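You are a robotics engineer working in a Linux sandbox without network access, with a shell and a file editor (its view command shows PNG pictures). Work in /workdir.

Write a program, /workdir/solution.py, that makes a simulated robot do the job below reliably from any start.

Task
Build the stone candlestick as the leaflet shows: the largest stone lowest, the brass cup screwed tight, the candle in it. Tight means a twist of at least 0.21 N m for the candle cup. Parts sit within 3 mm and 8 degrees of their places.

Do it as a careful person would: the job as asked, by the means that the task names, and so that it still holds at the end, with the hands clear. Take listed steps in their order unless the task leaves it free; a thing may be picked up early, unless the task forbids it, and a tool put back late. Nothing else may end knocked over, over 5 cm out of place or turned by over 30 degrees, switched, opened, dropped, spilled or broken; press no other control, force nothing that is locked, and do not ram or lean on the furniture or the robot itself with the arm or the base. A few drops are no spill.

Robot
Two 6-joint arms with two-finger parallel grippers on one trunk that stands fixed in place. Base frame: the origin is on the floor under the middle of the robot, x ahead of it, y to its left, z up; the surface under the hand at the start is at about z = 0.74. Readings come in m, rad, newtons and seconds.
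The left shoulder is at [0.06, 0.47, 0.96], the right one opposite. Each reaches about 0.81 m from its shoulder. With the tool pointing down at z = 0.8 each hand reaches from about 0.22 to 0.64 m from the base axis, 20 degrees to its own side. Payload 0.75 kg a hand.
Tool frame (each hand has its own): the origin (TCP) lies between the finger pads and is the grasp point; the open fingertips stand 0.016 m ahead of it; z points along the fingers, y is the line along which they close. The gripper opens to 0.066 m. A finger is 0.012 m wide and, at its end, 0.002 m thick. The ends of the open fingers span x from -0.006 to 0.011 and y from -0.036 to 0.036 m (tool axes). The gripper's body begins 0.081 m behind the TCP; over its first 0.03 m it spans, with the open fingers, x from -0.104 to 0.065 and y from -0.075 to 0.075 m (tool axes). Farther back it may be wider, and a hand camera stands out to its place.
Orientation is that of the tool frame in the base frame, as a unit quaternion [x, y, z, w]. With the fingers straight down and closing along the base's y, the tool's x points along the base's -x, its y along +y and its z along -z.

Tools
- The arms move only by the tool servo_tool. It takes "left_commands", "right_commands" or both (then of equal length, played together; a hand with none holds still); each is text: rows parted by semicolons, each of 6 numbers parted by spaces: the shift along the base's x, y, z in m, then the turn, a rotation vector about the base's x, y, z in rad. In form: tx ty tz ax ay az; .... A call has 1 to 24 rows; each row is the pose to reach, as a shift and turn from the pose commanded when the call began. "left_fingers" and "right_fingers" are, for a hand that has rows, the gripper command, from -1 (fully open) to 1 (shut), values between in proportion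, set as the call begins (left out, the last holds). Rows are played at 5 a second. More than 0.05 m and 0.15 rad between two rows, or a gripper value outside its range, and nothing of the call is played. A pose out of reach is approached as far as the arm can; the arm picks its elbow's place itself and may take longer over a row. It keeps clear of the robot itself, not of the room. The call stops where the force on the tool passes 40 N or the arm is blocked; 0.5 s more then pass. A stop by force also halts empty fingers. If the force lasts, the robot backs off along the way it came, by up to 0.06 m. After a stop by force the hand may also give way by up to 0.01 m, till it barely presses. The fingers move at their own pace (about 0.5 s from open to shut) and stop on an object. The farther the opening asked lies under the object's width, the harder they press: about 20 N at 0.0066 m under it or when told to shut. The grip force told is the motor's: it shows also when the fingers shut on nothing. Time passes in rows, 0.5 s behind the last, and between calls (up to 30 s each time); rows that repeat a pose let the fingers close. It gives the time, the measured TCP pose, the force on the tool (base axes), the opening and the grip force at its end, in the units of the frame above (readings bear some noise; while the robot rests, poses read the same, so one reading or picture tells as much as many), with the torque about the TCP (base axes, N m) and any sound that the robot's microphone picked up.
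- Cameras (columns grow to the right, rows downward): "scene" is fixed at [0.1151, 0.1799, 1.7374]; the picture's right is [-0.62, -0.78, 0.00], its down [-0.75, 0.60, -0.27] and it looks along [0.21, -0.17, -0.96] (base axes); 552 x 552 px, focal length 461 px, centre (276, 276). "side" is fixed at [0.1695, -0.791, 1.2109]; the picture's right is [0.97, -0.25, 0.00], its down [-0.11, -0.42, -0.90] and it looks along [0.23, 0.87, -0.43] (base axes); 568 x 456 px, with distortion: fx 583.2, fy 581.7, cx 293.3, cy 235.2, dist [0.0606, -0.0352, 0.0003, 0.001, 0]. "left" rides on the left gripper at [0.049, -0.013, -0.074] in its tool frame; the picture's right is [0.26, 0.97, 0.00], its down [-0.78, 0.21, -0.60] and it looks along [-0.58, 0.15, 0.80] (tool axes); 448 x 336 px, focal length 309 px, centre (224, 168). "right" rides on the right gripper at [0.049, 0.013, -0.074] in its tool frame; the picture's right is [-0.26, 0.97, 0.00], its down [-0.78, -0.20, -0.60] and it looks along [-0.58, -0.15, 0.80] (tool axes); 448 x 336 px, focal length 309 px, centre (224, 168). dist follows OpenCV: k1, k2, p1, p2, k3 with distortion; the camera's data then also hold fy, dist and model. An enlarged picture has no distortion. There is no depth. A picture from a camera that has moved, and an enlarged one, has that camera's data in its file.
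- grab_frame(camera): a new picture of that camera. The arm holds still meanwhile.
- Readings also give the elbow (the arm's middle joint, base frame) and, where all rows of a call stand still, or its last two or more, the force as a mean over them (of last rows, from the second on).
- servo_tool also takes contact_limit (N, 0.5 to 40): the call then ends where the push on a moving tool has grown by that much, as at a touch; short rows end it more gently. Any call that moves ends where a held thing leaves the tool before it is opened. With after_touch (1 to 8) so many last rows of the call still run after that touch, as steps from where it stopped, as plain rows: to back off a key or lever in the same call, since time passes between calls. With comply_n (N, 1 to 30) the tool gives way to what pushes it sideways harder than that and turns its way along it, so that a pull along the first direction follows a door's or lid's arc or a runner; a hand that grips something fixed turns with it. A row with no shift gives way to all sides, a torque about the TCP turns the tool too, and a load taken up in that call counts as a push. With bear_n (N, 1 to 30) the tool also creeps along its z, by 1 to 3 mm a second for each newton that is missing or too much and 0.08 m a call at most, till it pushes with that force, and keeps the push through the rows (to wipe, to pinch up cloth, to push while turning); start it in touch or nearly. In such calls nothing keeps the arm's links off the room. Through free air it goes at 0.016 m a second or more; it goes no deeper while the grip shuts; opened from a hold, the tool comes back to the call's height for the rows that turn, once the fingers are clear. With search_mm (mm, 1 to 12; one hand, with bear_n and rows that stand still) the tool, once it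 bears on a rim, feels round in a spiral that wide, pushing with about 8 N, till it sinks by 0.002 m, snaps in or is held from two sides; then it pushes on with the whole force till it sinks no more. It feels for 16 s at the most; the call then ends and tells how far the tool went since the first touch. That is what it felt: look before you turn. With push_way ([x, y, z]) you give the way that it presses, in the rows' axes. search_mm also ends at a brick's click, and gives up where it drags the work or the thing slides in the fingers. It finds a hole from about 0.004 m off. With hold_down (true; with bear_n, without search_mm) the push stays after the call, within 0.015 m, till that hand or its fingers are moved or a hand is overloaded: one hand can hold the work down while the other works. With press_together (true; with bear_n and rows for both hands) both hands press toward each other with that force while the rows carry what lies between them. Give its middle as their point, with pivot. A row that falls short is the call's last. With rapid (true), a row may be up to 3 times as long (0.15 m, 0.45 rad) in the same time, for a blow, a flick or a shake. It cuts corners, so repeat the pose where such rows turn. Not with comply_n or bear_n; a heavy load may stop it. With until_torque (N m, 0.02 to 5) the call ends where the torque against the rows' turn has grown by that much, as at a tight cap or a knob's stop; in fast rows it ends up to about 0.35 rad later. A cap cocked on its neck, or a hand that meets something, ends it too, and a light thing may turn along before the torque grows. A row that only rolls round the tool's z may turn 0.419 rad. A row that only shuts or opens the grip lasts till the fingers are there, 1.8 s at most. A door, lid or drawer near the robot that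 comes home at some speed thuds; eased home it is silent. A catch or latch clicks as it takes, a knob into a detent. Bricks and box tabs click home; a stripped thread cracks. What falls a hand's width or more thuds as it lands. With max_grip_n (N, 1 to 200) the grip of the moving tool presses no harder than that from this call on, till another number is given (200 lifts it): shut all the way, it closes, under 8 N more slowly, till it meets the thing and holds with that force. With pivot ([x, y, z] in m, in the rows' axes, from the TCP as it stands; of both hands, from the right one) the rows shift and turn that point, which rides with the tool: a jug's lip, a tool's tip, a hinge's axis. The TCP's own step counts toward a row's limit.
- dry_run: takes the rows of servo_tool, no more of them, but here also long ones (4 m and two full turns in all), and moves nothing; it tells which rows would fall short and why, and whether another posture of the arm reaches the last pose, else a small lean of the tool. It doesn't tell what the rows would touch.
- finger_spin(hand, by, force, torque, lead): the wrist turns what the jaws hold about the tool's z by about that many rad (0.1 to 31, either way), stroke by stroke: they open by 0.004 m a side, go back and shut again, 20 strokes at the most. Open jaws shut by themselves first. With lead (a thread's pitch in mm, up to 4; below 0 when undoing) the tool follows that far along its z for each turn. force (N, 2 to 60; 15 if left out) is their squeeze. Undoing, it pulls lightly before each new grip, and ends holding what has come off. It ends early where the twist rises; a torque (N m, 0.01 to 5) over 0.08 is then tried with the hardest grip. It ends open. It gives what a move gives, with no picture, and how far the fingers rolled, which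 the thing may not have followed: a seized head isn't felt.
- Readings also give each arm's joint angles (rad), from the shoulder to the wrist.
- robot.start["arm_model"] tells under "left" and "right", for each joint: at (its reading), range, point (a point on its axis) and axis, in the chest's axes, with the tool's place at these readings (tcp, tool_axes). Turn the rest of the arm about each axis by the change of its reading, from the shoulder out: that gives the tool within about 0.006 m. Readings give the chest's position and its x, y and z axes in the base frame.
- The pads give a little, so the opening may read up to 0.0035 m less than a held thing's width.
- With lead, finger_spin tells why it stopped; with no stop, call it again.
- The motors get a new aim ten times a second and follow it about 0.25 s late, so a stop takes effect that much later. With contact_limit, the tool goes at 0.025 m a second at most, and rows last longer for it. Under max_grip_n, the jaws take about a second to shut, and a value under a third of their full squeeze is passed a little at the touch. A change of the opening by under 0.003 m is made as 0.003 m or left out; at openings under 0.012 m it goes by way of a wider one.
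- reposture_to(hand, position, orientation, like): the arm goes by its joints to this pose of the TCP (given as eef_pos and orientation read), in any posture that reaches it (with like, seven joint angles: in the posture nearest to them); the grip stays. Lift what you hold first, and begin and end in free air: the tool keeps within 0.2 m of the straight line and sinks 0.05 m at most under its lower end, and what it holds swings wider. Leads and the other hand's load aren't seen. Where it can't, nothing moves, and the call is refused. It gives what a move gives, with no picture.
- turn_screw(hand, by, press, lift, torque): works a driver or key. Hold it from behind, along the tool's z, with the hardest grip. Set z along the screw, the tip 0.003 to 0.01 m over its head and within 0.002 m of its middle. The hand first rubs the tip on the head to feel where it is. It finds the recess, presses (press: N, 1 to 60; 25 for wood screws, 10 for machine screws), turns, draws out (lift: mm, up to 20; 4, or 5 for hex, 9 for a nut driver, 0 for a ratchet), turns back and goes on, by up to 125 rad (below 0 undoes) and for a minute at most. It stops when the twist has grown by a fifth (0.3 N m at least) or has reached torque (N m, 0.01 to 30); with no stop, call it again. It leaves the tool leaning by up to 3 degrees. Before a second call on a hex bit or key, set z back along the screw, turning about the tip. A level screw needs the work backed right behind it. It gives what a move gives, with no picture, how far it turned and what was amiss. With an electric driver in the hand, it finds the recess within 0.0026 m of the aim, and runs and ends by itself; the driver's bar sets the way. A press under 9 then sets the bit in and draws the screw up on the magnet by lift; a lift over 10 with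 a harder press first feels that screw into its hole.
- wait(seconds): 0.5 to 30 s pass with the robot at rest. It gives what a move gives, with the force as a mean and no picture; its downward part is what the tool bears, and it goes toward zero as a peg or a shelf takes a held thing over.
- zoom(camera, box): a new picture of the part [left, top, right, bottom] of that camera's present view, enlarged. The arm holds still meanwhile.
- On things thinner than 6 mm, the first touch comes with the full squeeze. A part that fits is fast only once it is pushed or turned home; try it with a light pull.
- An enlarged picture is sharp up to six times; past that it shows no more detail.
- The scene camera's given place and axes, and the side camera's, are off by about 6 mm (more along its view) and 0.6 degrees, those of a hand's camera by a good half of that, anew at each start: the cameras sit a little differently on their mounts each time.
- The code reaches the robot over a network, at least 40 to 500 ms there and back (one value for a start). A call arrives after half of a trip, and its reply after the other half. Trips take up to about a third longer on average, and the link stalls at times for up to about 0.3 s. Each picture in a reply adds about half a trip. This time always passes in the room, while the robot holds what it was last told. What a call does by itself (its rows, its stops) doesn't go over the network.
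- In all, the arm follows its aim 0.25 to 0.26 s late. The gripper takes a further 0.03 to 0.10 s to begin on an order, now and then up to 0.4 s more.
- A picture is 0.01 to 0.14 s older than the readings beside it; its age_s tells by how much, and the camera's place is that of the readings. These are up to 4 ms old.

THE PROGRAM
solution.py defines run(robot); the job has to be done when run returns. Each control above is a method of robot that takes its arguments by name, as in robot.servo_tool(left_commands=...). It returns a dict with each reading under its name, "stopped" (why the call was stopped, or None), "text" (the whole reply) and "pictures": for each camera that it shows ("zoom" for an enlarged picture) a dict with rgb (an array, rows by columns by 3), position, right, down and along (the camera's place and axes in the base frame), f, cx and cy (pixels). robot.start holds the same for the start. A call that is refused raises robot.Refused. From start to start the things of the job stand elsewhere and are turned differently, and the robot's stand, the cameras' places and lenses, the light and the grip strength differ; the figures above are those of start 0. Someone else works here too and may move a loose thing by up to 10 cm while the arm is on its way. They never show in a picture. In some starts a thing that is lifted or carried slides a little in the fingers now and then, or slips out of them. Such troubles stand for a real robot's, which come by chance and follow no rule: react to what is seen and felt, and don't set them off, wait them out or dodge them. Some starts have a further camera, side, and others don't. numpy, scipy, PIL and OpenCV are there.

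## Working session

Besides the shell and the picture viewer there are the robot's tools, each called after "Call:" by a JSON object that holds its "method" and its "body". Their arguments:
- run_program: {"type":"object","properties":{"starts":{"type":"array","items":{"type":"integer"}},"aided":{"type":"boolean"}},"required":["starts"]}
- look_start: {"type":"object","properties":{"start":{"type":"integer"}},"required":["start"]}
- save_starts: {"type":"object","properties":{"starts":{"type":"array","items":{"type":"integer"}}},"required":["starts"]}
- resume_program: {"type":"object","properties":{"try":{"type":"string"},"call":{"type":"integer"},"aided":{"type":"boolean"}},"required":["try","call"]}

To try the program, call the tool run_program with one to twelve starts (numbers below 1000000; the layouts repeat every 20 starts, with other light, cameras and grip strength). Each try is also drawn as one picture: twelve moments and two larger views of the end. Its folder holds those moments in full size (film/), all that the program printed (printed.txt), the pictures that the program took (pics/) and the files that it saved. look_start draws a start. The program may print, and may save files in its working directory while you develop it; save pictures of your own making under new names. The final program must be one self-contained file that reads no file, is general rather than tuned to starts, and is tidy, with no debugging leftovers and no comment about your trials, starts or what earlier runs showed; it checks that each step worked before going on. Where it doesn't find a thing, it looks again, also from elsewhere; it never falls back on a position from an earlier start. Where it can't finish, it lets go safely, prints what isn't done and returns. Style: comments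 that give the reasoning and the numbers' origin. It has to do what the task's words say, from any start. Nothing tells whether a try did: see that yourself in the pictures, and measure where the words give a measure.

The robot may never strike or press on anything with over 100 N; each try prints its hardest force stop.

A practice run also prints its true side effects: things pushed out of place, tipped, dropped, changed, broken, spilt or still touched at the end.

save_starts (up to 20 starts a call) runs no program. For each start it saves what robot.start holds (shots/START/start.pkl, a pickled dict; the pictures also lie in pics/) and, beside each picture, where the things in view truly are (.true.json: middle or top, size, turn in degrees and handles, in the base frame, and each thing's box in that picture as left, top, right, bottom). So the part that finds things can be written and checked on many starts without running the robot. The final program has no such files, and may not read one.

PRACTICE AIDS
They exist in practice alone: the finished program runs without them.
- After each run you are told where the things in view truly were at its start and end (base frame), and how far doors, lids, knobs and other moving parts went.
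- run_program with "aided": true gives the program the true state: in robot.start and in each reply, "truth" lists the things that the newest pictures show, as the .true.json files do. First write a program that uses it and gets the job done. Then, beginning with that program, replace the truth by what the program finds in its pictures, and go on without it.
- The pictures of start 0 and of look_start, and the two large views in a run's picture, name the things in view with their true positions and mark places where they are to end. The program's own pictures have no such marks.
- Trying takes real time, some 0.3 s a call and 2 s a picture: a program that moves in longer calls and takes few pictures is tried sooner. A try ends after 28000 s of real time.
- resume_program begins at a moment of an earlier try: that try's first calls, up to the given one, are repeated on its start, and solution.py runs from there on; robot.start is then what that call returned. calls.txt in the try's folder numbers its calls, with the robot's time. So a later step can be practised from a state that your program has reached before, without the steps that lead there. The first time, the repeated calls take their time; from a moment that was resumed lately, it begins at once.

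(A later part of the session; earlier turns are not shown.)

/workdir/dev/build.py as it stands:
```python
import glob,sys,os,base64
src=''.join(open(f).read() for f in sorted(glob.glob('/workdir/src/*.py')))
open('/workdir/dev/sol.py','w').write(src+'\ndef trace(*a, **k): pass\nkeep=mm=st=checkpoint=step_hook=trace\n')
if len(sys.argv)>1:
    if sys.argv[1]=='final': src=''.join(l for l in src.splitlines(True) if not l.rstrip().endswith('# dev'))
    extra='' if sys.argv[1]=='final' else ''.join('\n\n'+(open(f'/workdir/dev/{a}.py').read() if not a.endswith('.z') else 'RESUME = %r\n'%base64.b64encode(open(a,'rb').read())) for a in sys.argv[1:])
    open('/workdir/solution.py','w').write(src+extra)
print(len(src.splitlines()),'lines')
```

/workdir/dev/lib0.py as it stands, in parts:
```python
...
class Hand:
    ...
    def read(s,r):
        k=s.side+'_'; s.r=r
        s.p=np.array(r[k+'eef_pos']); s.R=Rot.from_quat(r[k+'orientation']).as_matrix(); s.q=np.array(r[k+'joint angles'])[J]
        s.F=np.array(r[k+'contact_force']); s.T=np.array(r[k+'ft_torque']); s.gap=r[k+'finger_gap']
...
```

```bash
cd /workdir && python3 dev/build.py final && python3 -c "import ast;ast.parse(open('solution.py').read())" && awk 'length>120' solution.py | wc -l && grep -n "trace\|keep(\|checkpoint\|step_hook\|mm(\|st(" solution.py | grep -v "least(\|list(\|dist(\|cost(\|best(\|twist(\|rest(" | head -20; sed -n 243,320p src/g_job.py
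```

```text
1887 lines
0
923:            raise self.lost()
942:    def lost(self):
1165:def waist(part, closing):
1173:    return min(waist(part, grip[1, :3])[1] + 0.013, WIDE_OPEN)
1178:    return Fingers.tip[0, 2] - carry(grip, waist(part, grip[1, :3])[0])[:, 2].max()
1186:        touches, width = waist(part, turn(z=closing)[:, 0])
1273:    middle = carry(grip, waist(part, grip[1, :3])[0].mean(0))
1281:    touches, width = waist(part, arm.grip[1, :3])
1283:        raise arm.lost()
        arm.travel(shifted(start, UP * 0.04), 0.004, gap)
        arm.land(shifted(start, UP * 0.025), PAD, 0.002, 4)
        arm.settle(start[2, 3])
        arm.steer(end, 0.006, 2, stride=0.004)
        arm.steer(shifted(arm.pose, UP * 0.04 + 0.1 * (start - end)[:3, 3]), 0.01)
        part.pose, part.handled = goal, True

    def gauge(self, arm):
        self.gauged.pop(arm, None)
        arm.other.park()
        misses = gauge(arm)
        trace('gauge', arm.side, misses, np.degrees(arm.errors.values[:6]))  # dev
        self.gauged[arm] = self.plinth.pose

    def resting_place(self, arm, keep_clear):
        """A pose for the held part on free, level ground, from where it can be taken to the rod."""
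        part, scene = arm.held, self.scene
        taken = scene.taken(part) | keep_clear
        level = ~grown(scene.boards, 0.7 * part.half[0] + 0.006) | ~grown(~scene.boards, 0.7 * part.half[0] + 0.006)
        free = level & ~grown(taken, part.half[0] + 0.015) & ~grown(~scene.ground, part.half[0] + 0.03)
        # The best place is near, neither cramped nor at full stretch, and leaves the hand room on every side.
        costs = (norm(GRID - arm.pose[:2, 3]) + 3 * np.abs(norm(GRID - arm.chain.shoulder[:2]) - 0.48)
                 + 3 * disc_mean(taken | ~scene.ground, 0.1) + np.where(free & (GRID[..., 0] > 0.28), 0, np.inf))
        obstacles, gap, choices = scene.obstacles(part), opening(part, arm.grip), []
        while np.isfinite(costs.min()) and (len(choices) < 4 or least(choices)[0] > 10 and len(choices) < 60):
            spot = GRID[np.unravel_index(costs.argmin(), costs.shape)]
            cost, costs[norm(GRID - spot) < 0.05] = costs.min(), np.inf
            straight = arm.bearing(np.r_[spot, 0]) - heading(inverse(arm.grip) @ frame(axes=DOWN))
            for off in (0, -0.8, 0.8, -1.57, 1.57, np.pi):
                part.pose = frame([*spot, scene.floor(spot) + part.half[2]], turn(z=straight + off))
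                tool = part.pose @ inverse(arm.grip)
                lift = above_ground(arm, tool, gap)
                here = effort(arm, [shifted(tool, UP * (lift + height)) for height in (0.001, 0.03)], gap, obstacles)
                if np.isfinite(here):
                    choices.append((cost + here + 0.2 * abs(off) + 100 * lift + (self.best_hold(part) or [20])[0],
                                    part.pose))
                    if not isinstance(part.shape, Stone):
                        break
        part.pose = None
        if not choices:
            raise Trouble(f"there is no room to put the {part.name} down")
        trace(' put down', part.name, mm(least(choices)[1][:3, 3]), 'cost', round(least(choices)[0], 1), len(choices))  # dev
        return least(choices)[1]

    def put_down(self, arm, keep_clear=False):
        part, rest, short = arm.held, self.resting_place(arm, keep_clear), 0.0
        self.stand_by(arm.other, rest[:3, 3])
        arm.travel(shifted(rest @ inverse(arm.grip), UP * 0.035), 0.008)
        try:
            in_hand(arm)
        except Trouble:
            if not arm.held:
                raise
            short = 0.008       # it is not known how far the part hangs out of the fingers
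        tool = rest @ inverse(arm.grip)
        tool = shifted(tool, UP * (above_ground(arm, tool, opening(part, arm.grip)) + short))
        arm.land(shifted(tool, UP * 0.008), PAD, 0.003, 3)
        # 1.5 mm too far: the soft joints make that a touch of 1 N.
        arm.sink(arm.pose[2, 3] - tool[2, 3] + 0.0015, 0.002)
        release(arm)
        part.pose[2, 3] = rest[2, 3]

    def fetch(self, part):
        """Gets a part into a hand in such a way that it can be put on, by way of another place if need be."""
        for _ in range(3):
            arm = self.pick(part)
            if np.isfinite(self.seating(arm, part, arm.grip)[0]):
                return arm
            self.put_down(arm)
        raise Trouble(f"no hand can bring the {part.name} to the rod")

    # ---- the plinth

    def towing(self, spot, *cleared):
        """The cheapest way to draw the plinth to a spot by its rod: a cost, the arm, and the tool's four poses.
        The rod is held low so that the plinth does not tip, with the hand slanted so that the palm misses it."""
        plinth, obstacles, choices = self.plinth, self.scene.obstacles(self.plinth, *cleared), []
        place = plinth.pose[:3, 3] + UP * max(0.065, plinth.shape.built + 0.022)
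```

```bash
cd /workdir && cat src/f_hand.py src/e_gauge.py
```

```text
# ------------------------------------------------------------------------------------------------- taking hold
PAD = np.array([0.003, 0.0, 0.004])     # where a part is met, in the tool's frame: 12 mm behind the fingertips
PLAY = 0.0004                           # what is left of an arm's errors once it is gauged


def waist(part, closing):
    """The two points where fingers that close along this line in a part's frame meet it, and its width there."""
    ends = np.outer([1, -1], unit(closing * [1, 1, 0]))
    touches = part.shape.touch(ends) if isinstance(part.shape, Stone) else ends * part.half[1] + UP * part.hold
    return touches, part.shape.reach(ends).sum()


def opening(part, grip):
    return min(waist(part, grip[1, :3])[1] + 0.013, WIDE_OPEN)


def bite(part, grip):
    """How far the shorter reaching fingertip comes past the point where it meets a part."""
    return Fingers.tip[0, 2] - carry(grip, waist(part, grip[1, :3])[0])[:, 2].max()


def holds(part):
    """The ways to hold a part, cheapest first: a cost, the hand's slant, and the part's pose in the tool's frame.
    A pitch above 0 lowers the camera's side of the hand.  A stone may be taken with a roll as well."""
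    rolls, choices = (0, -0.15, 0.15, -0.3, 0.3) if isinstance(part.shape, Stone) else (0,), []
    for closing in np.arange(16) * np.pi / 8:
        touches, width = waist(part, turn(z=closing)[:, 0])
        middle, skew = touches.mean(0), abs((touches[0] - touches[1]) @ turn(z=closing)[:, 1])
        # Both points of touch have to lie on the pads, and the open fingers need 4 mm a side.
        if skew > 0.01 or width > WIDE_OPEN - 0.008:
            continue
        for pitch, roll in itertools.product((0, 0.15, 0.3, 0.45, 0.6, 0.8, -0.2, -0.4, -0.8), rolls):
            axes = turn(z=closing - np.pi / 2) @ turn(y=-pitch) @ turn(x=roll) @ DOWN
            # A part may slide, so it is held as deep as it allows.
            tool = frame(middle - axes @ PAD, axes)
            low = carry(tool, np.vstack(Fingers(width).wedges(0)))[:, 2].min() + part.half[2] + part.dip
            cost = 2 * pitch ** 2 + 3 * abs(roll) + 200 * skew + 100 * (width - 2 * part.half[1])
            choices.append((cost, (pitch, roll), inverse(shifted(tool, axes[:, 2] * max(-low, 0) / axes[2, 2]))))
    return sorted(choices, key=lambda choice: choice[0])


def effort(arm, poses, gap, obstacles, least_room=0.001):
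    """A cost for passing through some tool poses, from the joints' strain and the want of room; or infinity."""
    strain = max(arm.strain(pose) for pose in poses)
    room = min(arm.room(pose, gap, obstacles) for pose in poses) if strain < 1 else 0
    return 1.5 * strain ** 2 + least_room / room if room > least_room else np.inf


def above_ground(arm, tool, gap):
    """How far a tool pose has to be raised for the fingertips to clear what the part lies on."""
    return max(0.0014 - arm.room(tool, gap, np.zeros((0, 3))), 0)


def examine(arm, part):
    """Two close views from different sides give a part's place, its tilt, and which way round a stone lies.  They
    are enlarged, which tells a sharp outline from the soft edge of its shadow even where the colours are alike.
    If the part has been moved but is still in sight, it is looked at again where it now is."""
    ways = [np.eye(3)]
    if isinstance(part.shape, Stone) or part.handled:
        ways += [turn(*tilt) for tilt in 0.25 * ring(4)]
    if isinstance(part.shape, Stone):
        ways = [stance @ way for way in ways for stance in part.stances(False)[::2] + part.stances(True)[::2]]
    for _ in range(2):
        views = []
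        for pose in viewpoints(arm, part.pose[:3, 3], 2, (0.17, 0.22), 0.7, part.pose[2, 3] + 0.06,
                               lambda pose: pose[:3, :3] @ arm.errors.mount[:3, 2]):
            arm.travel(pose, 0.02, WIDE_OPEN)
            views.append(arm.look(carry(part.pose, part.skin + 0.008 * unit(part.skin))))
        if not views:
            raise Trouble(f"the {part.name} lies where no hand can look at it")
        fit = max((Fit(part.shape, part.pose @ frame(axes=way), views, part.doubt(0.006, 0.004), 0.01, PLAY)
                   for way in ways), key=lambda each: each.match)
        trace('  examine', part.name, np.round(fit.matches, 2), st(part.pose, fit.pose), 'at', mm(fit.pose[:3, 3]), 'lean', np.degrees(lean(fit.pose)).round())  # dev
        for view in views: keep('exam', view, part=part.name, fit=fit.pose)  # dev
        if fit.match > 0.58 and min(fit.matches) > 0.4:
            part.place(fit.pose)
            return
        fit = part.find(Look([arm.look()]), norm(GRID - part.pose[:2, 3]) < 0.05)
        if not fit:
            break
        part.place(fit.pose)
    raise Trouble(f"the {part.name} is not where it was")


def grasp(arm, part, grip, across=0.0025):
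    """Comes down on a part, looking again on the way, and grips it.  The hand is put right while the fingertips
    are still above the part, and from there it goes straight down."""
    def miss():
        view = arm.look()
        # A wide search may take the inner edge of a rim for its outer one, so narrower ones are made as well.
        fit = max((Fit(part.shape, part.pose, [view], [0.002, 0.002, 0.0007, 0.01, 0.01, 0.05], capture, PLAY / 4)
                   for capture in (0.0015, 0.004, 0.008)), key=lambda each: each.match)
        trace('  near', round(fit.match, 2), st(part.pose, fit.pose), 'pad', mm(carry(inverse(arm.pose) @ fit.pose @ inverse(grip), PAD) - PAD))  # dev
        keep('near', view, part=part.name, fit=fit.pose)  # dev
        if fit.match < 0.4:
            raise Trouble(f"the {part.name} is not where it was")
        part.pose = fit.pose
        return carry(part.pose @ inverse(grip), PAD) - carry(arm.pose, PAD)

    tips = carry(part.pose @ inverse(grip), Fingers.tip)[:, 2].min()
    over = carry(part.pose, part.skin)[:, 2].max() + 0.002 - tips
    arm.travel(shifted(part.pose @ inverse(grip), UP * (over + 0.01)), 0.008, opening(part, grip))
    miss()
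    # The closing fingers push the part to their middle; across them it stays where it is.
    allowed, ahead = np.array([across, 0.003, 0.003]), np.zeros(3)
    for attempt in range(4):
        target = part.pose @ inverse(grip)
        arm.land(shifted(target, UP * over + ahead), PAD, max(across / 2, 0.0007), 6)
        landed = carry(arm.pose, PAD) - ahead
        arm.settle(target[2, 3])
        # On the way down the hand strays by up to 2 mm, and much the same each time.
        ahead += (landed - carry(arm.pose, PAD)) * [1, 1, 0] / (attempt + 1)
        if (np.abs(miss() @ arm.pose[:3, :3]) < allowed * (1 + attempt / 3)).all():
            break
    else:
        raise Trouble(f"the fingers do not get round the {part.name}")
    grip = inverse(arm.pose) @ part.pose
    middle = carry(grip, waist(part, grip[1, :3])[0].mean(0))
    trace('  waist in tool', mm(middle))  # dev
    arm.held, arm.grip, part.pose, part.handled = part, shifted(grip, [0, -middle[1], 0]), None, True
    arm.fingers(0.0)


def in_hand(arm):
    """Measures how the part sits in the fingers.  Held at two points it may slide, or pivot about their line."""
    part = arm.held
    touches, width = waist(part, arm.grip[1, :3])
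    if arm.gap < width - 0.01:
        raise arm.lost()
    view, pivot, best = arm.look(), frame(carry(arm.grip, touches.mean(0))), None
    for angle, slide in itertools.product((0, -0.15, 0.15, -0.3, 0.3, -0.5, 0.5), (0, 0.005, 0.01, -0.005)):
        guess = view.tool @ pivot @ frame(axes=turn(y=angle)) @ inverse(pivot) @ arm.grip
        fit = Fit(part.shape, shifted(guess, -UP * slide), [view], [0.0015] * 3 + [0.06] * 3, 0.003, PLAY / 4)
        best = fit if best is None or fit.match > best.match + 0.03 else best
        if best.match > 0.85:
            break
    trace('  in hand', round(best.match, 2), st(arm.grip, inverse(view.tool) @ best.pose), 'gap', mm(arm.gap))  # dev
    keep('held', view, part=part.name, fit=best.pose)  # dev
    if best.match < 0.4:
        raise Trouble(f"the {part.name} does not sit in the fingers as it should")
    arm.grip = inverse(view.tool) @ best.pose
    return best.pose


def release(arm, top=0.0):
    """Opens the fingers, leaves the part where it is, and rises clear of it and of a top at some height."""
    part = arm.held
    if part:
        part.pose, arm.held = arm.pose @ arm.grip, None
        arm.fingers(opening(part, arm.grip))
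        arm.rise(max(top, part.pose[2, 3] + part.half[2]) + 0.035 - arm.pose[2, 3], 0.01)


# ------------------------------------------------------------------------------------------------- gauging an arm

def aimed(arm, point, distance, axes):
    """The tool's pose with these axes that has a point in the middle of the camera's picture."""
    return frame(point - axes @ carry(arm.errors.mount, UP * distance), axes)


def viewpoints(arm, aim, count, distances, swing, lowest, trait):
    """Tool poses from which the camera sees a point, as unlike in some trait as the arm's reach allows.  They are
    drawn by chance, so a second try looks from elsewhere."""
    obstacles, random, poses = arm.scene.obstacles(), arm.scene.random, []
    for _ in range(80 * count):
        axes = turn(*random.uniform(-0.45, 0.45, 2)) @ turn(z=arm.bearing(aim) + random.uniform(-swing, swing)) @ DOWN
        pose = aimed(arm, aim, random.uniform(*distances), axes)
        if pose[2, 3] > lowest and arm.strain(pose) < 0.8:
            poses.append(pose)
    traits, chosen = np.array([np.ravel(trait(pose)) for pose in poses]), []
    apart = 9 + norm(traits - traits.mean(0)) if poses else np.zeros(0)
    while len(chosen) < count and apart.max(initial=0) > 0:
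        index = apart.argmax()
        if arm.room(poses[index], WIDE_OPEN, obstacles) > 0.03:
            chosen.append(poses[index])
            apart = np.minimum(apart, norm(traits - traits[index]))
        apart[index] = 0
    if len(chosen) < count and distances[1] < 0.45:     # where it is cramped, from further off
        chosen = max(chosen, viewpoints(arm, aim, count, np.multiply(distances, 1.2), swing, lowest, trait), key=len)
    return sorted(chosen, key=lambda pose: arm.chain.angles(pose)[5])


def sight_plinth(plinth, view):
    """The plinth as one picture shows it, when the camera's own pose may be degrees off.  The block is fitted
    first.  That leaves the tilt unsure by a degree or two, so the rod is tried at several."""
    found = plinth.search(Look([view]), norm(GRID - plinth.pose[:2, 3]) < 0.08, loose=True)
    if found is None:
        return None
    doubt, middle = [0.02] * 3 + [0.1] * 3, frame(UP * 0.02)
    block = Fit(Plinth(ROD_TOP), squared(found.pose, plinth.pose), [view], doubt, 0.004).pose
    return max((Fit(plinth.shape, block @ middle @ frame(axes=turn(*tilt)) @ inverse(middle), [view], doubt, 0.002)
                for tilt in np.vstack([np.zeros(3), 0.02 * ring(6)])), key=lambda fit: fit.match)


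def gauge(arm):
    """Finds the arm's errors from pictures of the plinth, which has to stand still through all of them."""
    scene, plinth = arm.scene, arm.scene.plinth
    before, sightings, views = plinth.pose, [], []
    # The hand stays 6 cm over the rod's tip, in case the plinth is moved meanwhile.
    for pose in viewpoints(arm, plinth.pose[:3, 3] + UP * 0.05, 6, (0.24, 0.34), 1.5, TABLE + ROD_TOP + 0.06,
                           lambda pose: arm.chain.angles(pose) * [2, 2, 1, 1.5, 1.5, 0.7]):
        arm.travel(pose, 0.02, WIDE_OPEN)
        view = arm.look()
        views.append(View(dict(rgb=view.rgb, f=view.focal, cx=view.centre[0], cy=view.centre[1]), arm.errors.mount))
        keep('gauge', view, fit=plinth.pose)  # dev
        fit = sight_plinth(plinth, view)
        if fit and fit.match > 0.6:
            sightings.append((view.reading, view.pose, fit))
    arm.park()
    scene.find_plinth(scene.tiles())
    if norm(plinth.pose[:3, 3] - before[:3, 3]) > 0.003:
        raise Trouble("the plinth was moved while the arm was gauged")
    fingers = Fit(Fingers(arm.gap), np.eye(4), views, [0.004] * 3 + [0.008] * 3, 0.008)
    while len(sightings) >= 4 and fingers.match > 0.6:
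        errors, misses = arm.errors.fitted(fingers, sightings, before)
        if misses.max() < 5:        # in standard deviations; a good sighting has 1 to 3
            arm.errors = errors
            return misses
        sightings.pop(misses.argmax())
    raise Trouble(f"the {arm.side} camera's pictures of the plinth do not agree")
```

Call:
{"method": "run_program", "body": {"starts": [100,101,102,103,104,105,106,107,108,109,110,111], "aided": false}}

```text
start 100: the program ran to its end; ended at 1357 s after 746 calls; force stops 0; side effects: none; picture: runs/031_start100/film.png
truly, at the start (base frame, m): slate plinth middle [0.498, -0.064, 0.816], turned -120.0 degrees; drilled stone middle [0.33, -0.087, 0.752], turned -84.0 degrees; drilled stone middle [0.465, 0.346, 0.759], turned -20.0 degrees; drilled stone middle [0.533, 0.113, 0.756], turned 60.0 degrees; drilled stone middle [0.334, 0.308, 0.757], turned 22.0 degrees; drilled stone middle [0.465, 0.223, 0.757], turned 12.0 degrees; wooden collar middle [0.352, -0.284, 0.761], turned 94.0 degrees; drip dish middle [0.437, -0.284, 0.76], turned 94.0 degrees; candle middle [0.447, -0.368, 0.798], turned 94.0 degrees; candle cup middle [0.374, -0.338, 0.765], turned 157.0 degrees; stone board middle [0.415, 0.226, 0.744], turned -92.0 degrees; fittings board middle [0.4, -0.326, 0.752], turned -86.0 degrees; leaflet middle [0.721, -0.006, 0.873], turned -86.0 degrees
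truly, at the end (base frame, m): slate plinth middle [0.381, -0.035, 0.816], turned -125.0 degrees; drilled stone middle [0.38, -0.036, 0.78], turned -151.0 degrees; drilled stone middle [0.381, -0.033, 0.803], turned -60.0 degrees; drilled stone middle [0.382, -0.035, 0.824], turned -57.0 degrees; drilled stone middle [0.38, -0.034, 0.844], turned 123.0 degrees; drilled stone middle [0.381, -0.036, 0.863], turned -57.0 degrees; wooden collar middle [0.382, -0.035, 0.877], turned 121.0 degrees; drip dish middle [0.382, -0.035, 0.886], turned 97.0 degrees; candle middle [0.382, -0.034, 0.948], turned 128.0 degrees; candle cup middle [0.381, -0.035, 0.901], turned 148.0 degrees; fittings board middle [0.395, -0.329, 0.752], turned -86.0 degrees
At the grey stone: the grey stone slipped out of the fingers.
The candlestick is built.

start 101: the program ran to its end; ended at 1401 s after 720 calls; force stops 0; side effects: none; picture: runs/031_start101/film.png
truly, at the start (base frame, m): slate plinth middle [0.55, 0.09, 0.816], turned -79.0 degrees; drilled stone middle [0.39, -0.004, 0.752], turned 131.0 degrees; drilled stone middle [0.5, 0.432, 0.759], turned 2.0 degrees; drilled stone middle [0.354, 0.101, 0.75], turned -111.0 degrees; drilled stone middle [0.43, 0.525, 0.749], turned 2.0 degrees; drilled stone middle [0.487, 0.352, 0.757], turned -136.0 degrees; wooden collar middle [0.412, -0.144, 0.761], turned 95.0 degrees; drip dish middle [0.497, -0.141, 0.76], turned 95.0 degrees; candle middle [0.51, -0.226, 0.798], turned 95.0 degrees; candle cup middle [0.421, -0.234, 0.765], turned 95.0 degrees; stone board middle [0.463, 0.34, 0.744], turned -81.0 degrees; fittings board middle [0.461, -0.185, 0.752], turned -85.0 degrees
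truly, at the end (base frame, m): slate plinth middle [0.358, -0.029, 0.816], turned -54.0 degrees; drilled stone middle [0.357, -0.027, 0.78], turned 145.0 degrees; drilled stone middle [0.357, -0.029, 0.803], turned -59.0 degrees; drilled stone middle [0.359, -0.03, 0.824], turned -58.0 degrees; drilled stone middle [0.358, -0.03, 0.844], turned -58.0 degrees; drilled stone middle [0.359, -0.03, 0.863], turned 121.0 degrees; wooden collar middle [0.357, -0.029, 0.877], turned 102.0 degrees; drip dish middle [0.358, -0.029, 0.886], turned 114.0 degrees; candle middle [0.358, -0.03, 0.948], turned 115.0 degrees; candle cup middle [0.358, -0.029, 0.901], turned 83.0 degrees
The candlestick is built.

start 102: the program ran to its end; ended at 1251 s after 685 calls; force stops 0; side effects: none; picture: runs/031_start102/film.png
truly, at the start (base frame, m): slate plinth middle [0.497, 0.041, 0.816], turned -98.0 degrees; drilled stone middle [0.523, 0.215, 0.76], turned 178.0 degrees; drilled stone middle [0.416, 0.4, 0.759], turned 6.0 degrees; drilled stone middle [0.299, 0.01, 0.75], turned -170.0 degrees; drilled stone middle [0.286, 0.347, 0.757], turned -69.0 degrees; drilled stone middle [0.36, 0.27, 0.757], turned 143.0 degrees; wooden collar middle [0.374, -0.169, 0.761], turned 86.0 degrees; drip dish middle [0.458, -0.18, 0.76], turned 86.0 degrees; candle middle [0.457, -0.265, 0.798], turned 86.0 degrees; candle cup middle [0.368, -0.259, 0.765], turned 86.0 degrees; stone board middle [0.386, 0.305, 0.744], turned -77.0 degrees; fittings board middle [0.416, -0.217, 0.752], turned -94.0 degrees
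truly, at the end (base frame, m): slate plinth middle [0.418, -0.045, 0.816], turned -90.0 degrees; drilled stone middle [0.417, -0.043, 0.78], turned 147.0 degrees; drilled stone middle [0.417, -0.046, 0.803], turned 123.0 degrees; drilled stone middle [0.419, -0.047, 0.824], turned -130.0 degrees; drilled stone middle [0.418, -0.047, 0.844], turned -55.0 degrees; drilled stone middle [0.418, -0.047, 0.863], turned 33.0 degrees; wooden collar middle [0.418, -0.045, 0.877], turned 118.0 degrees; drip dish middle [0.418, -0.046, 0.886], turned 94.0 degrees; candle middle [0.418, -0.045, 0.948], turned 110.0 degrees; candle cup middle [0.418, -0.045, 0.901], turned 114.0 degrees; stone board middle [0.386, 0.305, 0.744], turned -77.0 degrees
At the grey stone: the left camera's pictures of the plinth do not agree.
The candlestick is built.

start 103: the program ran to its end; ended at 1251 s after 688 calls; force stops 0; side effects: none; picture: runs/031_start103/film.png
truly, at the start (base frame, m): slate plinth middle [0.476, -0.011, 0.816], turned 1.0 degrees; drilled stone middle [0.477, 0.128, 0.76], turned 108.0 degrees; drilled stone middle [0.363, 0.384, 0.757], turned 95.0 degrees; drilled stone middle [0.534, 0.228, 0.758], turned 14.0 degrees; drilled stone middle [0.333, 0.039, 0.749], turned 50.0 degrees; drilled stone middle [0.455, 0.259, 0.757], turned -16.0 degrees; wooden collar middle [0.38, -0.222, 0.761], turned 88.0 degrees; drip dish middle [0.465, -0.231, 0.76], turned 88.0 degrees; candle middle [0.466, -0.316, 0.798], turned 88.0 degrees; candle cup middle [0.37, -0.273, 0.765], turned -114.0 degrees; stone board middle [0.443, 0.249, 0.744], turned -88.0 degrees; fittings board middle [0.423, -0.269, 0.752], turned -92.0 degrees
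truly, at the end (base frame, m): slate plinth middle [0.382, -0.077, 0.816], turned -3.0 degrees; drilled stone middle [0.381, -0.074, 0.78], turned 143.0 degrees; drilled stone middle [0.381, -0.077, 0.803], turned 120.0 degrees; drilled stone middle [0.382, -0.077, 0.824], turned -59.0 degrees; drilled stone middle [0.382, -0.076, 0.844], turned 51.0 degrees; drilled stone middle [0.382, -0.078, 0.863], turned 30.0 degrees; wooden collar middle [0.381, -0.077, 0.877], turned 118.0 degrees; drip dish middle [0.381, -0.077, 0.886], turned 102.0 degrees; candle middle [0.382, -0.077, 0.948], turned 114.0 degrees; candle cup middle [0.382, -0.077, 0.901], turned -141.0 degrees
The candlestick is built.

start 104: the program ran to its end; ended at 1065 s after 635 calls; force stops 0; side effects: cairn red on the floor; picture: runs/031_start104/film.png
truly, at the start (base frame, m): slate plinth middle [0.465, -0.063, 0.816], turned -89.0 degrees; drilled stone middle [0.455, 0.1, 0.76], turned 43.0 degrees; drilled stone middle [0.42, 0.309, 0.759], turned 12.0 degrees; drilled stone middle [0.339, -0.177, 0.75], turned 163.0 degrees; drilled stone middle [0.32, 0.122, 0.757], turned -95.0 degrees; drilled stone middle [0.394, 0.178, 0.757], turned -10.0 degrees; wooden collar middle [0.364, -0.278, 0.761], turned 94.0 degrees; drip dish middle [0.449, -0.278, 0.76], turned 94.0 degrees; candle middle [0.459, -0.362, 0.798], turned 94.0 degrees; candle cup middle [0.369, -0.368, 0.765], turned 94.0 degrees; stone board middle [0.399, 0.212, 0.744], turned -71.0 degrees; fittings board middle [0.411, -0.32, 0.752], turned -86.0 degrees
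truly, at the end (base frame, m): slate plinth middle [0.378, -0.058, 0.816], turned -81.0 degrees; drilled stone middle [0.378, -0.059, 0.78], turned -35.0 degrees; drilled stone middle [0.378, -0.057, 0.803], turned -58.0 degrees; drilled stone middle [0.006, 0.326, 0.01], turned 113.0 degrees; drilled stone middle [0.326, 0.141, 0.757], turned -99.0 degrees; drilled stone middle [0.394, 0.178, 0.757], turned -10.0 degrees; wooden collar middle [0.364, -0.278, 0.761], turned 94.0 degrees; drip dish middle [0.449, -0.278, 0.76], turned 94.0 degrees; candle middle [0.459, -0.362, 0.798], turned 94.0 degrees; candle cup middle [0.369, -0.368, 0.765], turned 94.0 degrees
At the white stone: the white stone slipped out of the fingers.
At the red stone: the red stone slipped out of the fingers.
At the red stone: the red stone is not to be found.
At the red stone: the red stone is not to be found.
At the red stone: the red stone is not to be found.
At the red stone: the red stone is not to be found.
At the red stone: the red stone is not to be found.
At the red stone: the red stone is not to be found.
At the red stone: the red stone is not to be found.
At the red stone: the red stone is not to be found.
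At the red stone: the red stone is not to be found.
Not done: red stone, tan stone, black stone, collar, drip dish, cup, candle.

start 105: the program ran to its end; ended at 1292 s after 721 calls; force stops 0; side effects: none; picture: runs/031_start105/film.png
truly, at the start (base frame, m): slate plinth middle [0.456, -0.006, 0.816], turned -53.0 degrees; drilled stone middle [0.489, 0.215, 0.752], turned -103.0 degrees; drilled stone middle [0.317, 0.441, 0.759], turned 57.0 degrees; drilled stone middle [0.337, 0.22, 0.758], turned 161.0 degrees; drilled stone middle [0.284, 0.001, 0.749], turned 102.0 degrees; drilled stone middle [0.383, 0.289, 0.757], turned -121.0 degrees; wooden collar middle [0.323, -0.167, 0.761], turned 84.0 degrees; drip dish middle [0.407, -0.181, 0.76], turned 84.0 degrees; candle middle [0.404, -0.266, 0.798], turned 84.0 degrees; candle cup middle [0.36, -0.237, 0.765], turned -25.0 degrees; fittings board middle [0.363, -0.217, 0.752], turned -96.0 degrees; stone board middle [0.345, 0.325, 0.744], turned -99.0 degrees; leaflet middle [0.719, 0.085, 0.873], turned -84.0 degrees
truly, at the end (base frame, m): slate plinth middle [0.389, -0.027, 0.816], turned -41.0 degrees; drilled stone middle [0.388, -0.029, 0.78], turned -83.0 degrees; drilled stone middle [0.388, -0.026, 0.803], turned -60.0 degrees; drilled stone middle [0.388, -0.026, 0.824], turned 122.0 degrees; drilled stone middle [0.389, -0.027, 0.844], turned 123.0 degrees; drilled stone middle [0.389, -0.028, 0.863], turned -59.0 degrees; wooden collar middle [0.389, -0.026, 0.877], turned 101.0 degrees; drip dish middle [0.39, -0.027, 0.886], turned 100.0 degrees; candle middle [0.389, -0.026, 0.948], turned 101.0 degrees; candle cup middle [0.389, -0.027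, 0.901], turned -12.0 degrees; stone board middle [0.345, 0.325, 0.744], turned -99.0 degrees; towel middle [0.601, 0.591, 0.761], its own corners [[0.707, 0.615, 0.758], [0.707, 0.53, 0.749], [0.557, 0.619, 0.742], [0.51, 0.725, 0.743]], 26% lying open
At the grey stone: the tan stone slipped out of the fingers.
The candlestick is built.

start 106: the program ran to its end; ended at 1368 s after 687 calls; force stops 0; side effects: none; picture: runs/031_start106/film.png
truly, at the start (base frame, m): slate plinth middle [0.526, -0.085, 0.816], turned -151.0 degrees; drilled stone middle [0.536, 0.078, 0.752], turned -144.0 degrees; drilled stone middle [0.424, 0.312, 0.759], turned -1.0 degrees; drilled stone middle [0.362, -0.07, 0.75], turned 42.0 degrees; drilled stone middle [0.278, 0.212, 0.757], turned 103.0 degrees; drilled stone middle [0.432, 0.226, 0.757], turned 20.0 degrees; wooden collar middle [0.374, -0.286, 0.761], turned 88.0 degrees; drip dish middle [0.459, -0.294, 0.76], turned 88.0 degrees; candle middle [0.461, -0.379, 0.798], turned 88.0 degrees; candle cup middle [0.359, -0.352, 0.765], turned -121.0 degrees; fittings board middle [0.417, -0.332, 0.752], turned -92.0 degrees; stone board middle [0.382, 0.221, 0.744], turned -84.0 degrees
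truly, at the end (base frame, m): slate plinth middle [0.388, -0.041, 0.816], turned -177.0 degrees; drilled stone middle [0.388, -0.038, 0.78], turned 100.0 degrees; drilled stone middle [0.388, -0.04, 0.803], turned -58.0 degrees; drilled stone middle [0.389, -0.039, 0.824], turned 53.0 degrees; drilled stone middle [0.389, -0.042, 0.844], turned -56.0 degrees; drilled stone middle [0.387, -0.041, 0.863], turned -60.0 degrees; wooden collar middle [0.388, -0.041, 0.877], turned 120.0 degrees; drip dish middle [0.388, -0.041, 0.886], turned 108.0 degrees; candle middle [0.389, -0.04, 0.948], turned 135.0 degrees; candle cup middle [0.388, -0.041, 0.901], turned -138.0 degrees; fittings board middle [0.414, -0.334, 0.752], turned -93.0 degrees
The candlestick is built.

start 107: the program ran to its end; ended at 1270 s after 610 calls; force stops 0; side effects: none; picture: runs/031_start107/film.png
truly, at the start (base frame, m): slate plinth middle [0.571, 0.064, 0.816], turned -156.0 degrees; drilled stone middle [0.51, 0.229, 0.758], turned -179.0 degrees; drilled stone middle [0.493, 0.51, 0.755], turned -9.0 degrees; drilled stone middle [0.346, 0.117, 0.75], turned -127.0 degrees; drilled stone middle [0.397, 0.349, 0.757], turned 82.0 degrees; drilled stone middle [0.467, 0.393, 0.757], turned -5.0 degrees; wooden collar middle [0.411, -0.121, 0.761], turned 87.0 degrees; drip dish middle [0.496, -0.13, 0.76], turned 87.0 degrees; candle middle [0.497, -0.215, 0.798], turned 87.0 degrees; candle cup middle [0.435, -0.174, 0.765], turned -93.0 degrees; stone board middle [0.46, 0.365, 0.744], turned -90.0 degrees; fittings board middle [0.454, -0.168, 0.752], turned -93.0 degrees; towel middle [0.702, 0.641, 0.761], its own corners [[0.807, 0.664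, 0.758], [0.807, 0.58, 0.749], [0.658, 0.669, 0.742], [0.61, 0.774, 0.743]], 26% lying open
truly, at the end (base frame, m): slate plinth middle [0.571, 0.064, 0.816], turned -156.0 degrees; drilled stone middle [0.57, 0.066, 0.78], turned 149.0 degrees; drilled stone middle [0.57, 0.065, 0.803], turned -37.0 degrees; drilled stone middle [0.573, 0.064, 0.824], turned -38.0 degrees; drilled stone middle [0.57, 0.064, 0.844], turned 143.0 degrees; drilled stone middle [0.572, 0.063, 0.863], turned 53.0 degrees; wooden collar middle [0.572, 0.064, 0.877], turned 143.0 degrees; drip dish middle [0.572, 0.063, 0.886], turned 86.0 degrees; candle middle [0.498, -0.216, 0.798], turned 87.0 degrees; candle cup middle [0.571, 0.064, 0.906], turned -48.0 degrees; stone board middle [0.46, 0.365, 0.744], turned -90.0 degrees
At the cup: no hand reaches the cup to turn it.
At the cup: no hand reaches the cup to turn it.
At the cup: no hand reaches the cup to turn it.
At the cup: no hand reaches the cup to turn it.
At the cup: no hand reaches the cup to turn it.
At the cup: no hand reaches the cup to turn it.
At the cup: no hand reaches the cup to turn it.
At the cup: no hand reaches the cup to turn it.
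At the cup: no hand reaches the cup to turn it.
Not done: cup, candle.

start 108: the program ran to its end; ended at 1265 s after 688 calls; force stops 0; side effects: none; picture: runs/031_start108/film.png
truly, at the start (base frame, m): slate plinth middle [0.464, -0.079, 0.816], turned 35.0 degrees; drilled stone middle [0.316, 0.087, 0.758], turned -168.0 degrees; drilled stone middle [0.397, 0.351, 0.759], turned 179.0 degrees; drilled stone middle [0.509, 0.13, 0.758], turned 144.0 degrees; drilled stone middle [0.305, 0.353, 0.757], turned -78.0 degrees; drilled stone middle [0.407, 0.194, 0.757], turned 6.0 degrees; wooden collar middle [0.365, -0.277, 0.761], turned 91.0 degrees; drip dish middle [0.451, -0.281, 0.76], turned 91.0 degrees; candle middle [0.457, -0.365, 0.798], turned 91.0 degrees; candle cup middle [0.355, -0.355, 0.765], turned -131.0 degrees; fittings board middle [0.411, -0.321, 0.752], turned -89.0 degrees; stone board middle [0.391, 0.23, 0.744], turned -86.0 degrees; leaflet middle [0.718, -0.043, 0.873], turned -90.0 degrees
truly, at the end (base frame, m): slate plinth middle [0.386, -0.017, 0.816], turned 40.0 degrees; drilled stone middle [0.387, -0.014, 0.78], turned 101.0 degrees; drilled stone middle [0.385, -0.016, 0.803], turned -58.0 degrees; drilled stone middle [0.384, -0.016, 0.824], turned 122.0 degrees; drilled stone middle [0.385, -0.015, 0.844], turned 123.0 degrees; drilled stone middle [0.385, -0.017, 0.863], turned -57.0 degrees; wooden collar middle [0.386, -0.016, 0.877], turned 153.0 degrees; drip dish middle [0.387, -0.016, 0.886], turned 166.0 degrees; candle middle [0.387, -0.016, 0.948], turned 142.0 degrees; candle cup middle [0.386, -0.017, 0.901], turned -68.0 degrees; fittings board middle [0.409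, -0.322, 0.752], turned -90.0 degrees
The candlestick is built.

start 109: the program ran to its end; ended at 1462 s after 761 calls; force stops 0; side effects: none; picture: runs/031_start109/film.png
truly, at the start (base frame, m): slate plinth middle [0.498, 0.006, 0.816], turned 33.0 degrees; drilled stone middle [0.321, 0.068, 0.752], turned 133.0 degrees; drilled stone middle [0.467, 0.41, 0.759], turned -16.0 degrees; drilled stone middle [0.297, -0.049, 0.75], turned -116.0 degrees; drilled stone middle [0.432, 0.177, 0.752], turned -70.0 degrees; drilled stone middle [0.419, 0.332, 0.757], turned -120.0 degrees; wooden collar middle [0.374, -0.165, 0.761], turned 92.0 degrees; drip dish middle [0.459, -0.167, 0.76], turned 92.0 degrees; candle middle [0.467, -0.251, 0.798], turned 92.0 degrees; candle cup middle [0.377, -0.255, 0.765], turned 92.0 degrees; stone board middle [0.404, 0.333, 0.744], turned -99.0 degrees; fittings board middle [0.42, -0.208, 0.752], turned -88.0 degrees
truly, at the end (base frame, m): slate plinth middle [0.347, -0.023, 0.816], turned 62.0 degrees; drilled stone middle [0.348, -0.021, 0.78], turned 69.0 degrees; drilled stone middle [0.347, -0.023, 0.803], turned -59.0 degrees; drilled stone middle [0.347, -0.025, 0.824], turned -126.0 degrees; drilled stone middle [0.348, -0.023, 0.844], turned -59.0 degrees; drilled stone middle [0.347, -0.022, 0.863], turned 120.0 degrees; wooden collar middle [0.347, -0.022, 0.877], turned 132.0 degrees; drip dish middle [0.347, -0.023, 0.886], turned 122.0 degrees; candle middle [0.346, -0.023, 0.948], turned 126.0 degrees; candle cup middle [0.347, -0.023, 0.901], turned 89.0 degrees; stone board middle [0.404, 0.333, 0.744], turned -99.0 degrees
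At the grey stone: the red stone is not where it was.
The candlestick is built.

start 110: the program ran to its end; ended at 1198 s after 708 calls; force stops 0; side effects: none; picture: runs/031_start110/film.png
truly, at the start (base frame, m): slate plinth middle [0.447, -0.103, 0.816], turned -128.0 degrees; drilled stone middle [0.428, 0.071, 0.757], turned 122.0 degrees; drilled stone middle [0.413, 0.33, 0.759], turned 98.0 degrees; drilled stone middle [0.293, -0.123, 0.75], turned 168.0 degrees; drilled stone middle [0.294, -0.048, 0.749], turned -24.0 degrees; drilled stone middle [0.33, 0.179, 0.757], turned 77.0 degrees; wooden collar middle [0.325, -0.278, 0.761], turned 86.0 degrees; drip dish middle [0.41, -0.288, 0.76], turned 86.0 degrees; candle middle [0.409, -0.374, 0.798], turned 86.0 degrees; candle cup middle [0.319, -0.368, 0.765], turned 86.0 degrees; stone board middle [0.335, 0.224, 0.744], turned -103.0 degrees; fittings board middle [0.367, -0.326, 0.752], turned -94.0 degrees; yellow t-shirt middle [0.651, -0.584, 0.775], its own corners (two of the hem, then the upper outer ends) [[0.656, -0.504, 0.742], [0.675, -0.581, 0.742], [0.552, -0.601, 0.741], [0.723, -0.524, 0.743]], the middle of its top edge [0.599, -0.677, 0.742], 18% lying open; leaflet middle [0.716, -0.066, 0.873], turned -107.0 degrees
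truly, at the end (base frame, m): slate plinth middle [0.383, -0.05, 0.816], turned -126.0 degrees; drilled stone middle [0.382, -0.048, 0.78], turned 145.0 degrees; drilled stone middle [0.383, -0.052, 0.803], turned 120.0 degrees; drilled stone middle [0.383, -0.052, 0.824], turned -126.0 degrees; drilled stone middle [0.383, -0.05, 0.844], turned -57.0 degrees; drilled stone middle [0.384, -0.051, 0.863], turned 122.0 degrees; wooden collar middle [0.383, -0.05, 0.877], turned 133.0 degrees; drip dish middle [0.383, -0.05, 0.886], turned 97.0 degrees; candle middle [0.384, -0.05, 0.948], turned 122.0 degrees; candle cup middle [0.383, -0.05, 0.901], turned 71.0 degrees; fittings board middle [0.365, -0.327, 0.752], turned -95.0 degrees
The candlestick is built.

start 111: the program ran to its end; ended at 1247 s after 662 calls; force stops 0; side effects: none; picture: runs/031_start111/film.png
truly, at the start (base frame, m): slate plinth middle [0.372, -0.114, 0.816], turned -12.0 degrees; drilled stone middle [0.498, 0.045, 0.753], turned -169.0 degrees; drilled stone middle [0.369, 0.359, 0.751], turned -96.0 degrees; drilled stone middle [0.351, 0.058, 0.758], turned -15.0 degrees; drilled stone middle [0.493, 0.232, 0.749], turned 112.0 degrees; drilled stone middle [0.395, 0.158, 0.757], turned -94.0 degrees; wooden collar middle [0.317, -0.28, 0.761], turned 91.0 degrees; drip dish middle [0.402, -0.285, 0.76], turned 91.0 degrees; candle middle [0.408, -0.37, 0.798], turned 91.0 degrees; candle cup middle [0.363, -0.344, 0.765], turned -99.0 degrees; stone board middle [0.355, 0.173, 0.744], turned -78.0 degrees; fittings board middle [0.362, -0.325, 0.752], turned -89.0 degrees
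truly, at the end (base frame, m): slate plinth middle [0.277, -0.104, 0.816], turned -18.0 degrees; drilled stone middle [0.364, 0.548, 0.752], turned 180.0 degrees; drilled stone middle [0.369, 0.359, 0.751], turned -96.0 degrees; drilled stone middle [0.351, 0.059, 0.758], turned -15.0 degrees; drilled stone middle [0.493, 0.232, 0.749], turned 112.0 degrees; drilled stone middle [0.394, 0.158, 0.757], turned -94.0 degrees; wooden collar middle [0.317, -0.28, 0.761], turned 91.0 degrees; drip dish middle [0.402, -0.285, 0.76], turned 91.0 degrees; candle middle [0.408, -0.37, 0.798], turned 91.0 degrees; candle cup middle [0.363, -0.344, 0.765], turned -99.0 degrees; towel middle [0.601, 0.491, 0.761], its own corners [[0.707, 0.515, 0.758], [0.707, 0.43, 0.749], [0.557, 0.519, 0.742], [0.51, 0.625, 0.743]], 26% lying open; stone board middle [0.354, 0.174, 0.744], turned -78.0 degrees; fittings board middle [0.362, -0.325, 0.752], turned -89.0 degrees
At the grey stone: the plinth was moved while the arm was gauged.
At the grey stone: the right hand did not get where it was sent.
At the grey stone: the right hand did not get where it was sent.
At the grey stone: the right hand did not get where it was sent.
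At the grey stone: the right hand did not get where it was sent.
At the grey stone: the right hand did not get where it was sent.
At the grey stone: the right hand did not get where it was sent.
At the grey stone: the right hand did not get where it was sent.
At the grey stone: the right hand did not get where it was sent.
At the grey stone: the right hand did not get where it was sent.
Not done: grey stone, white stone, red stone, tan stone, black stone, collar, drip dish, cup, candle.
```

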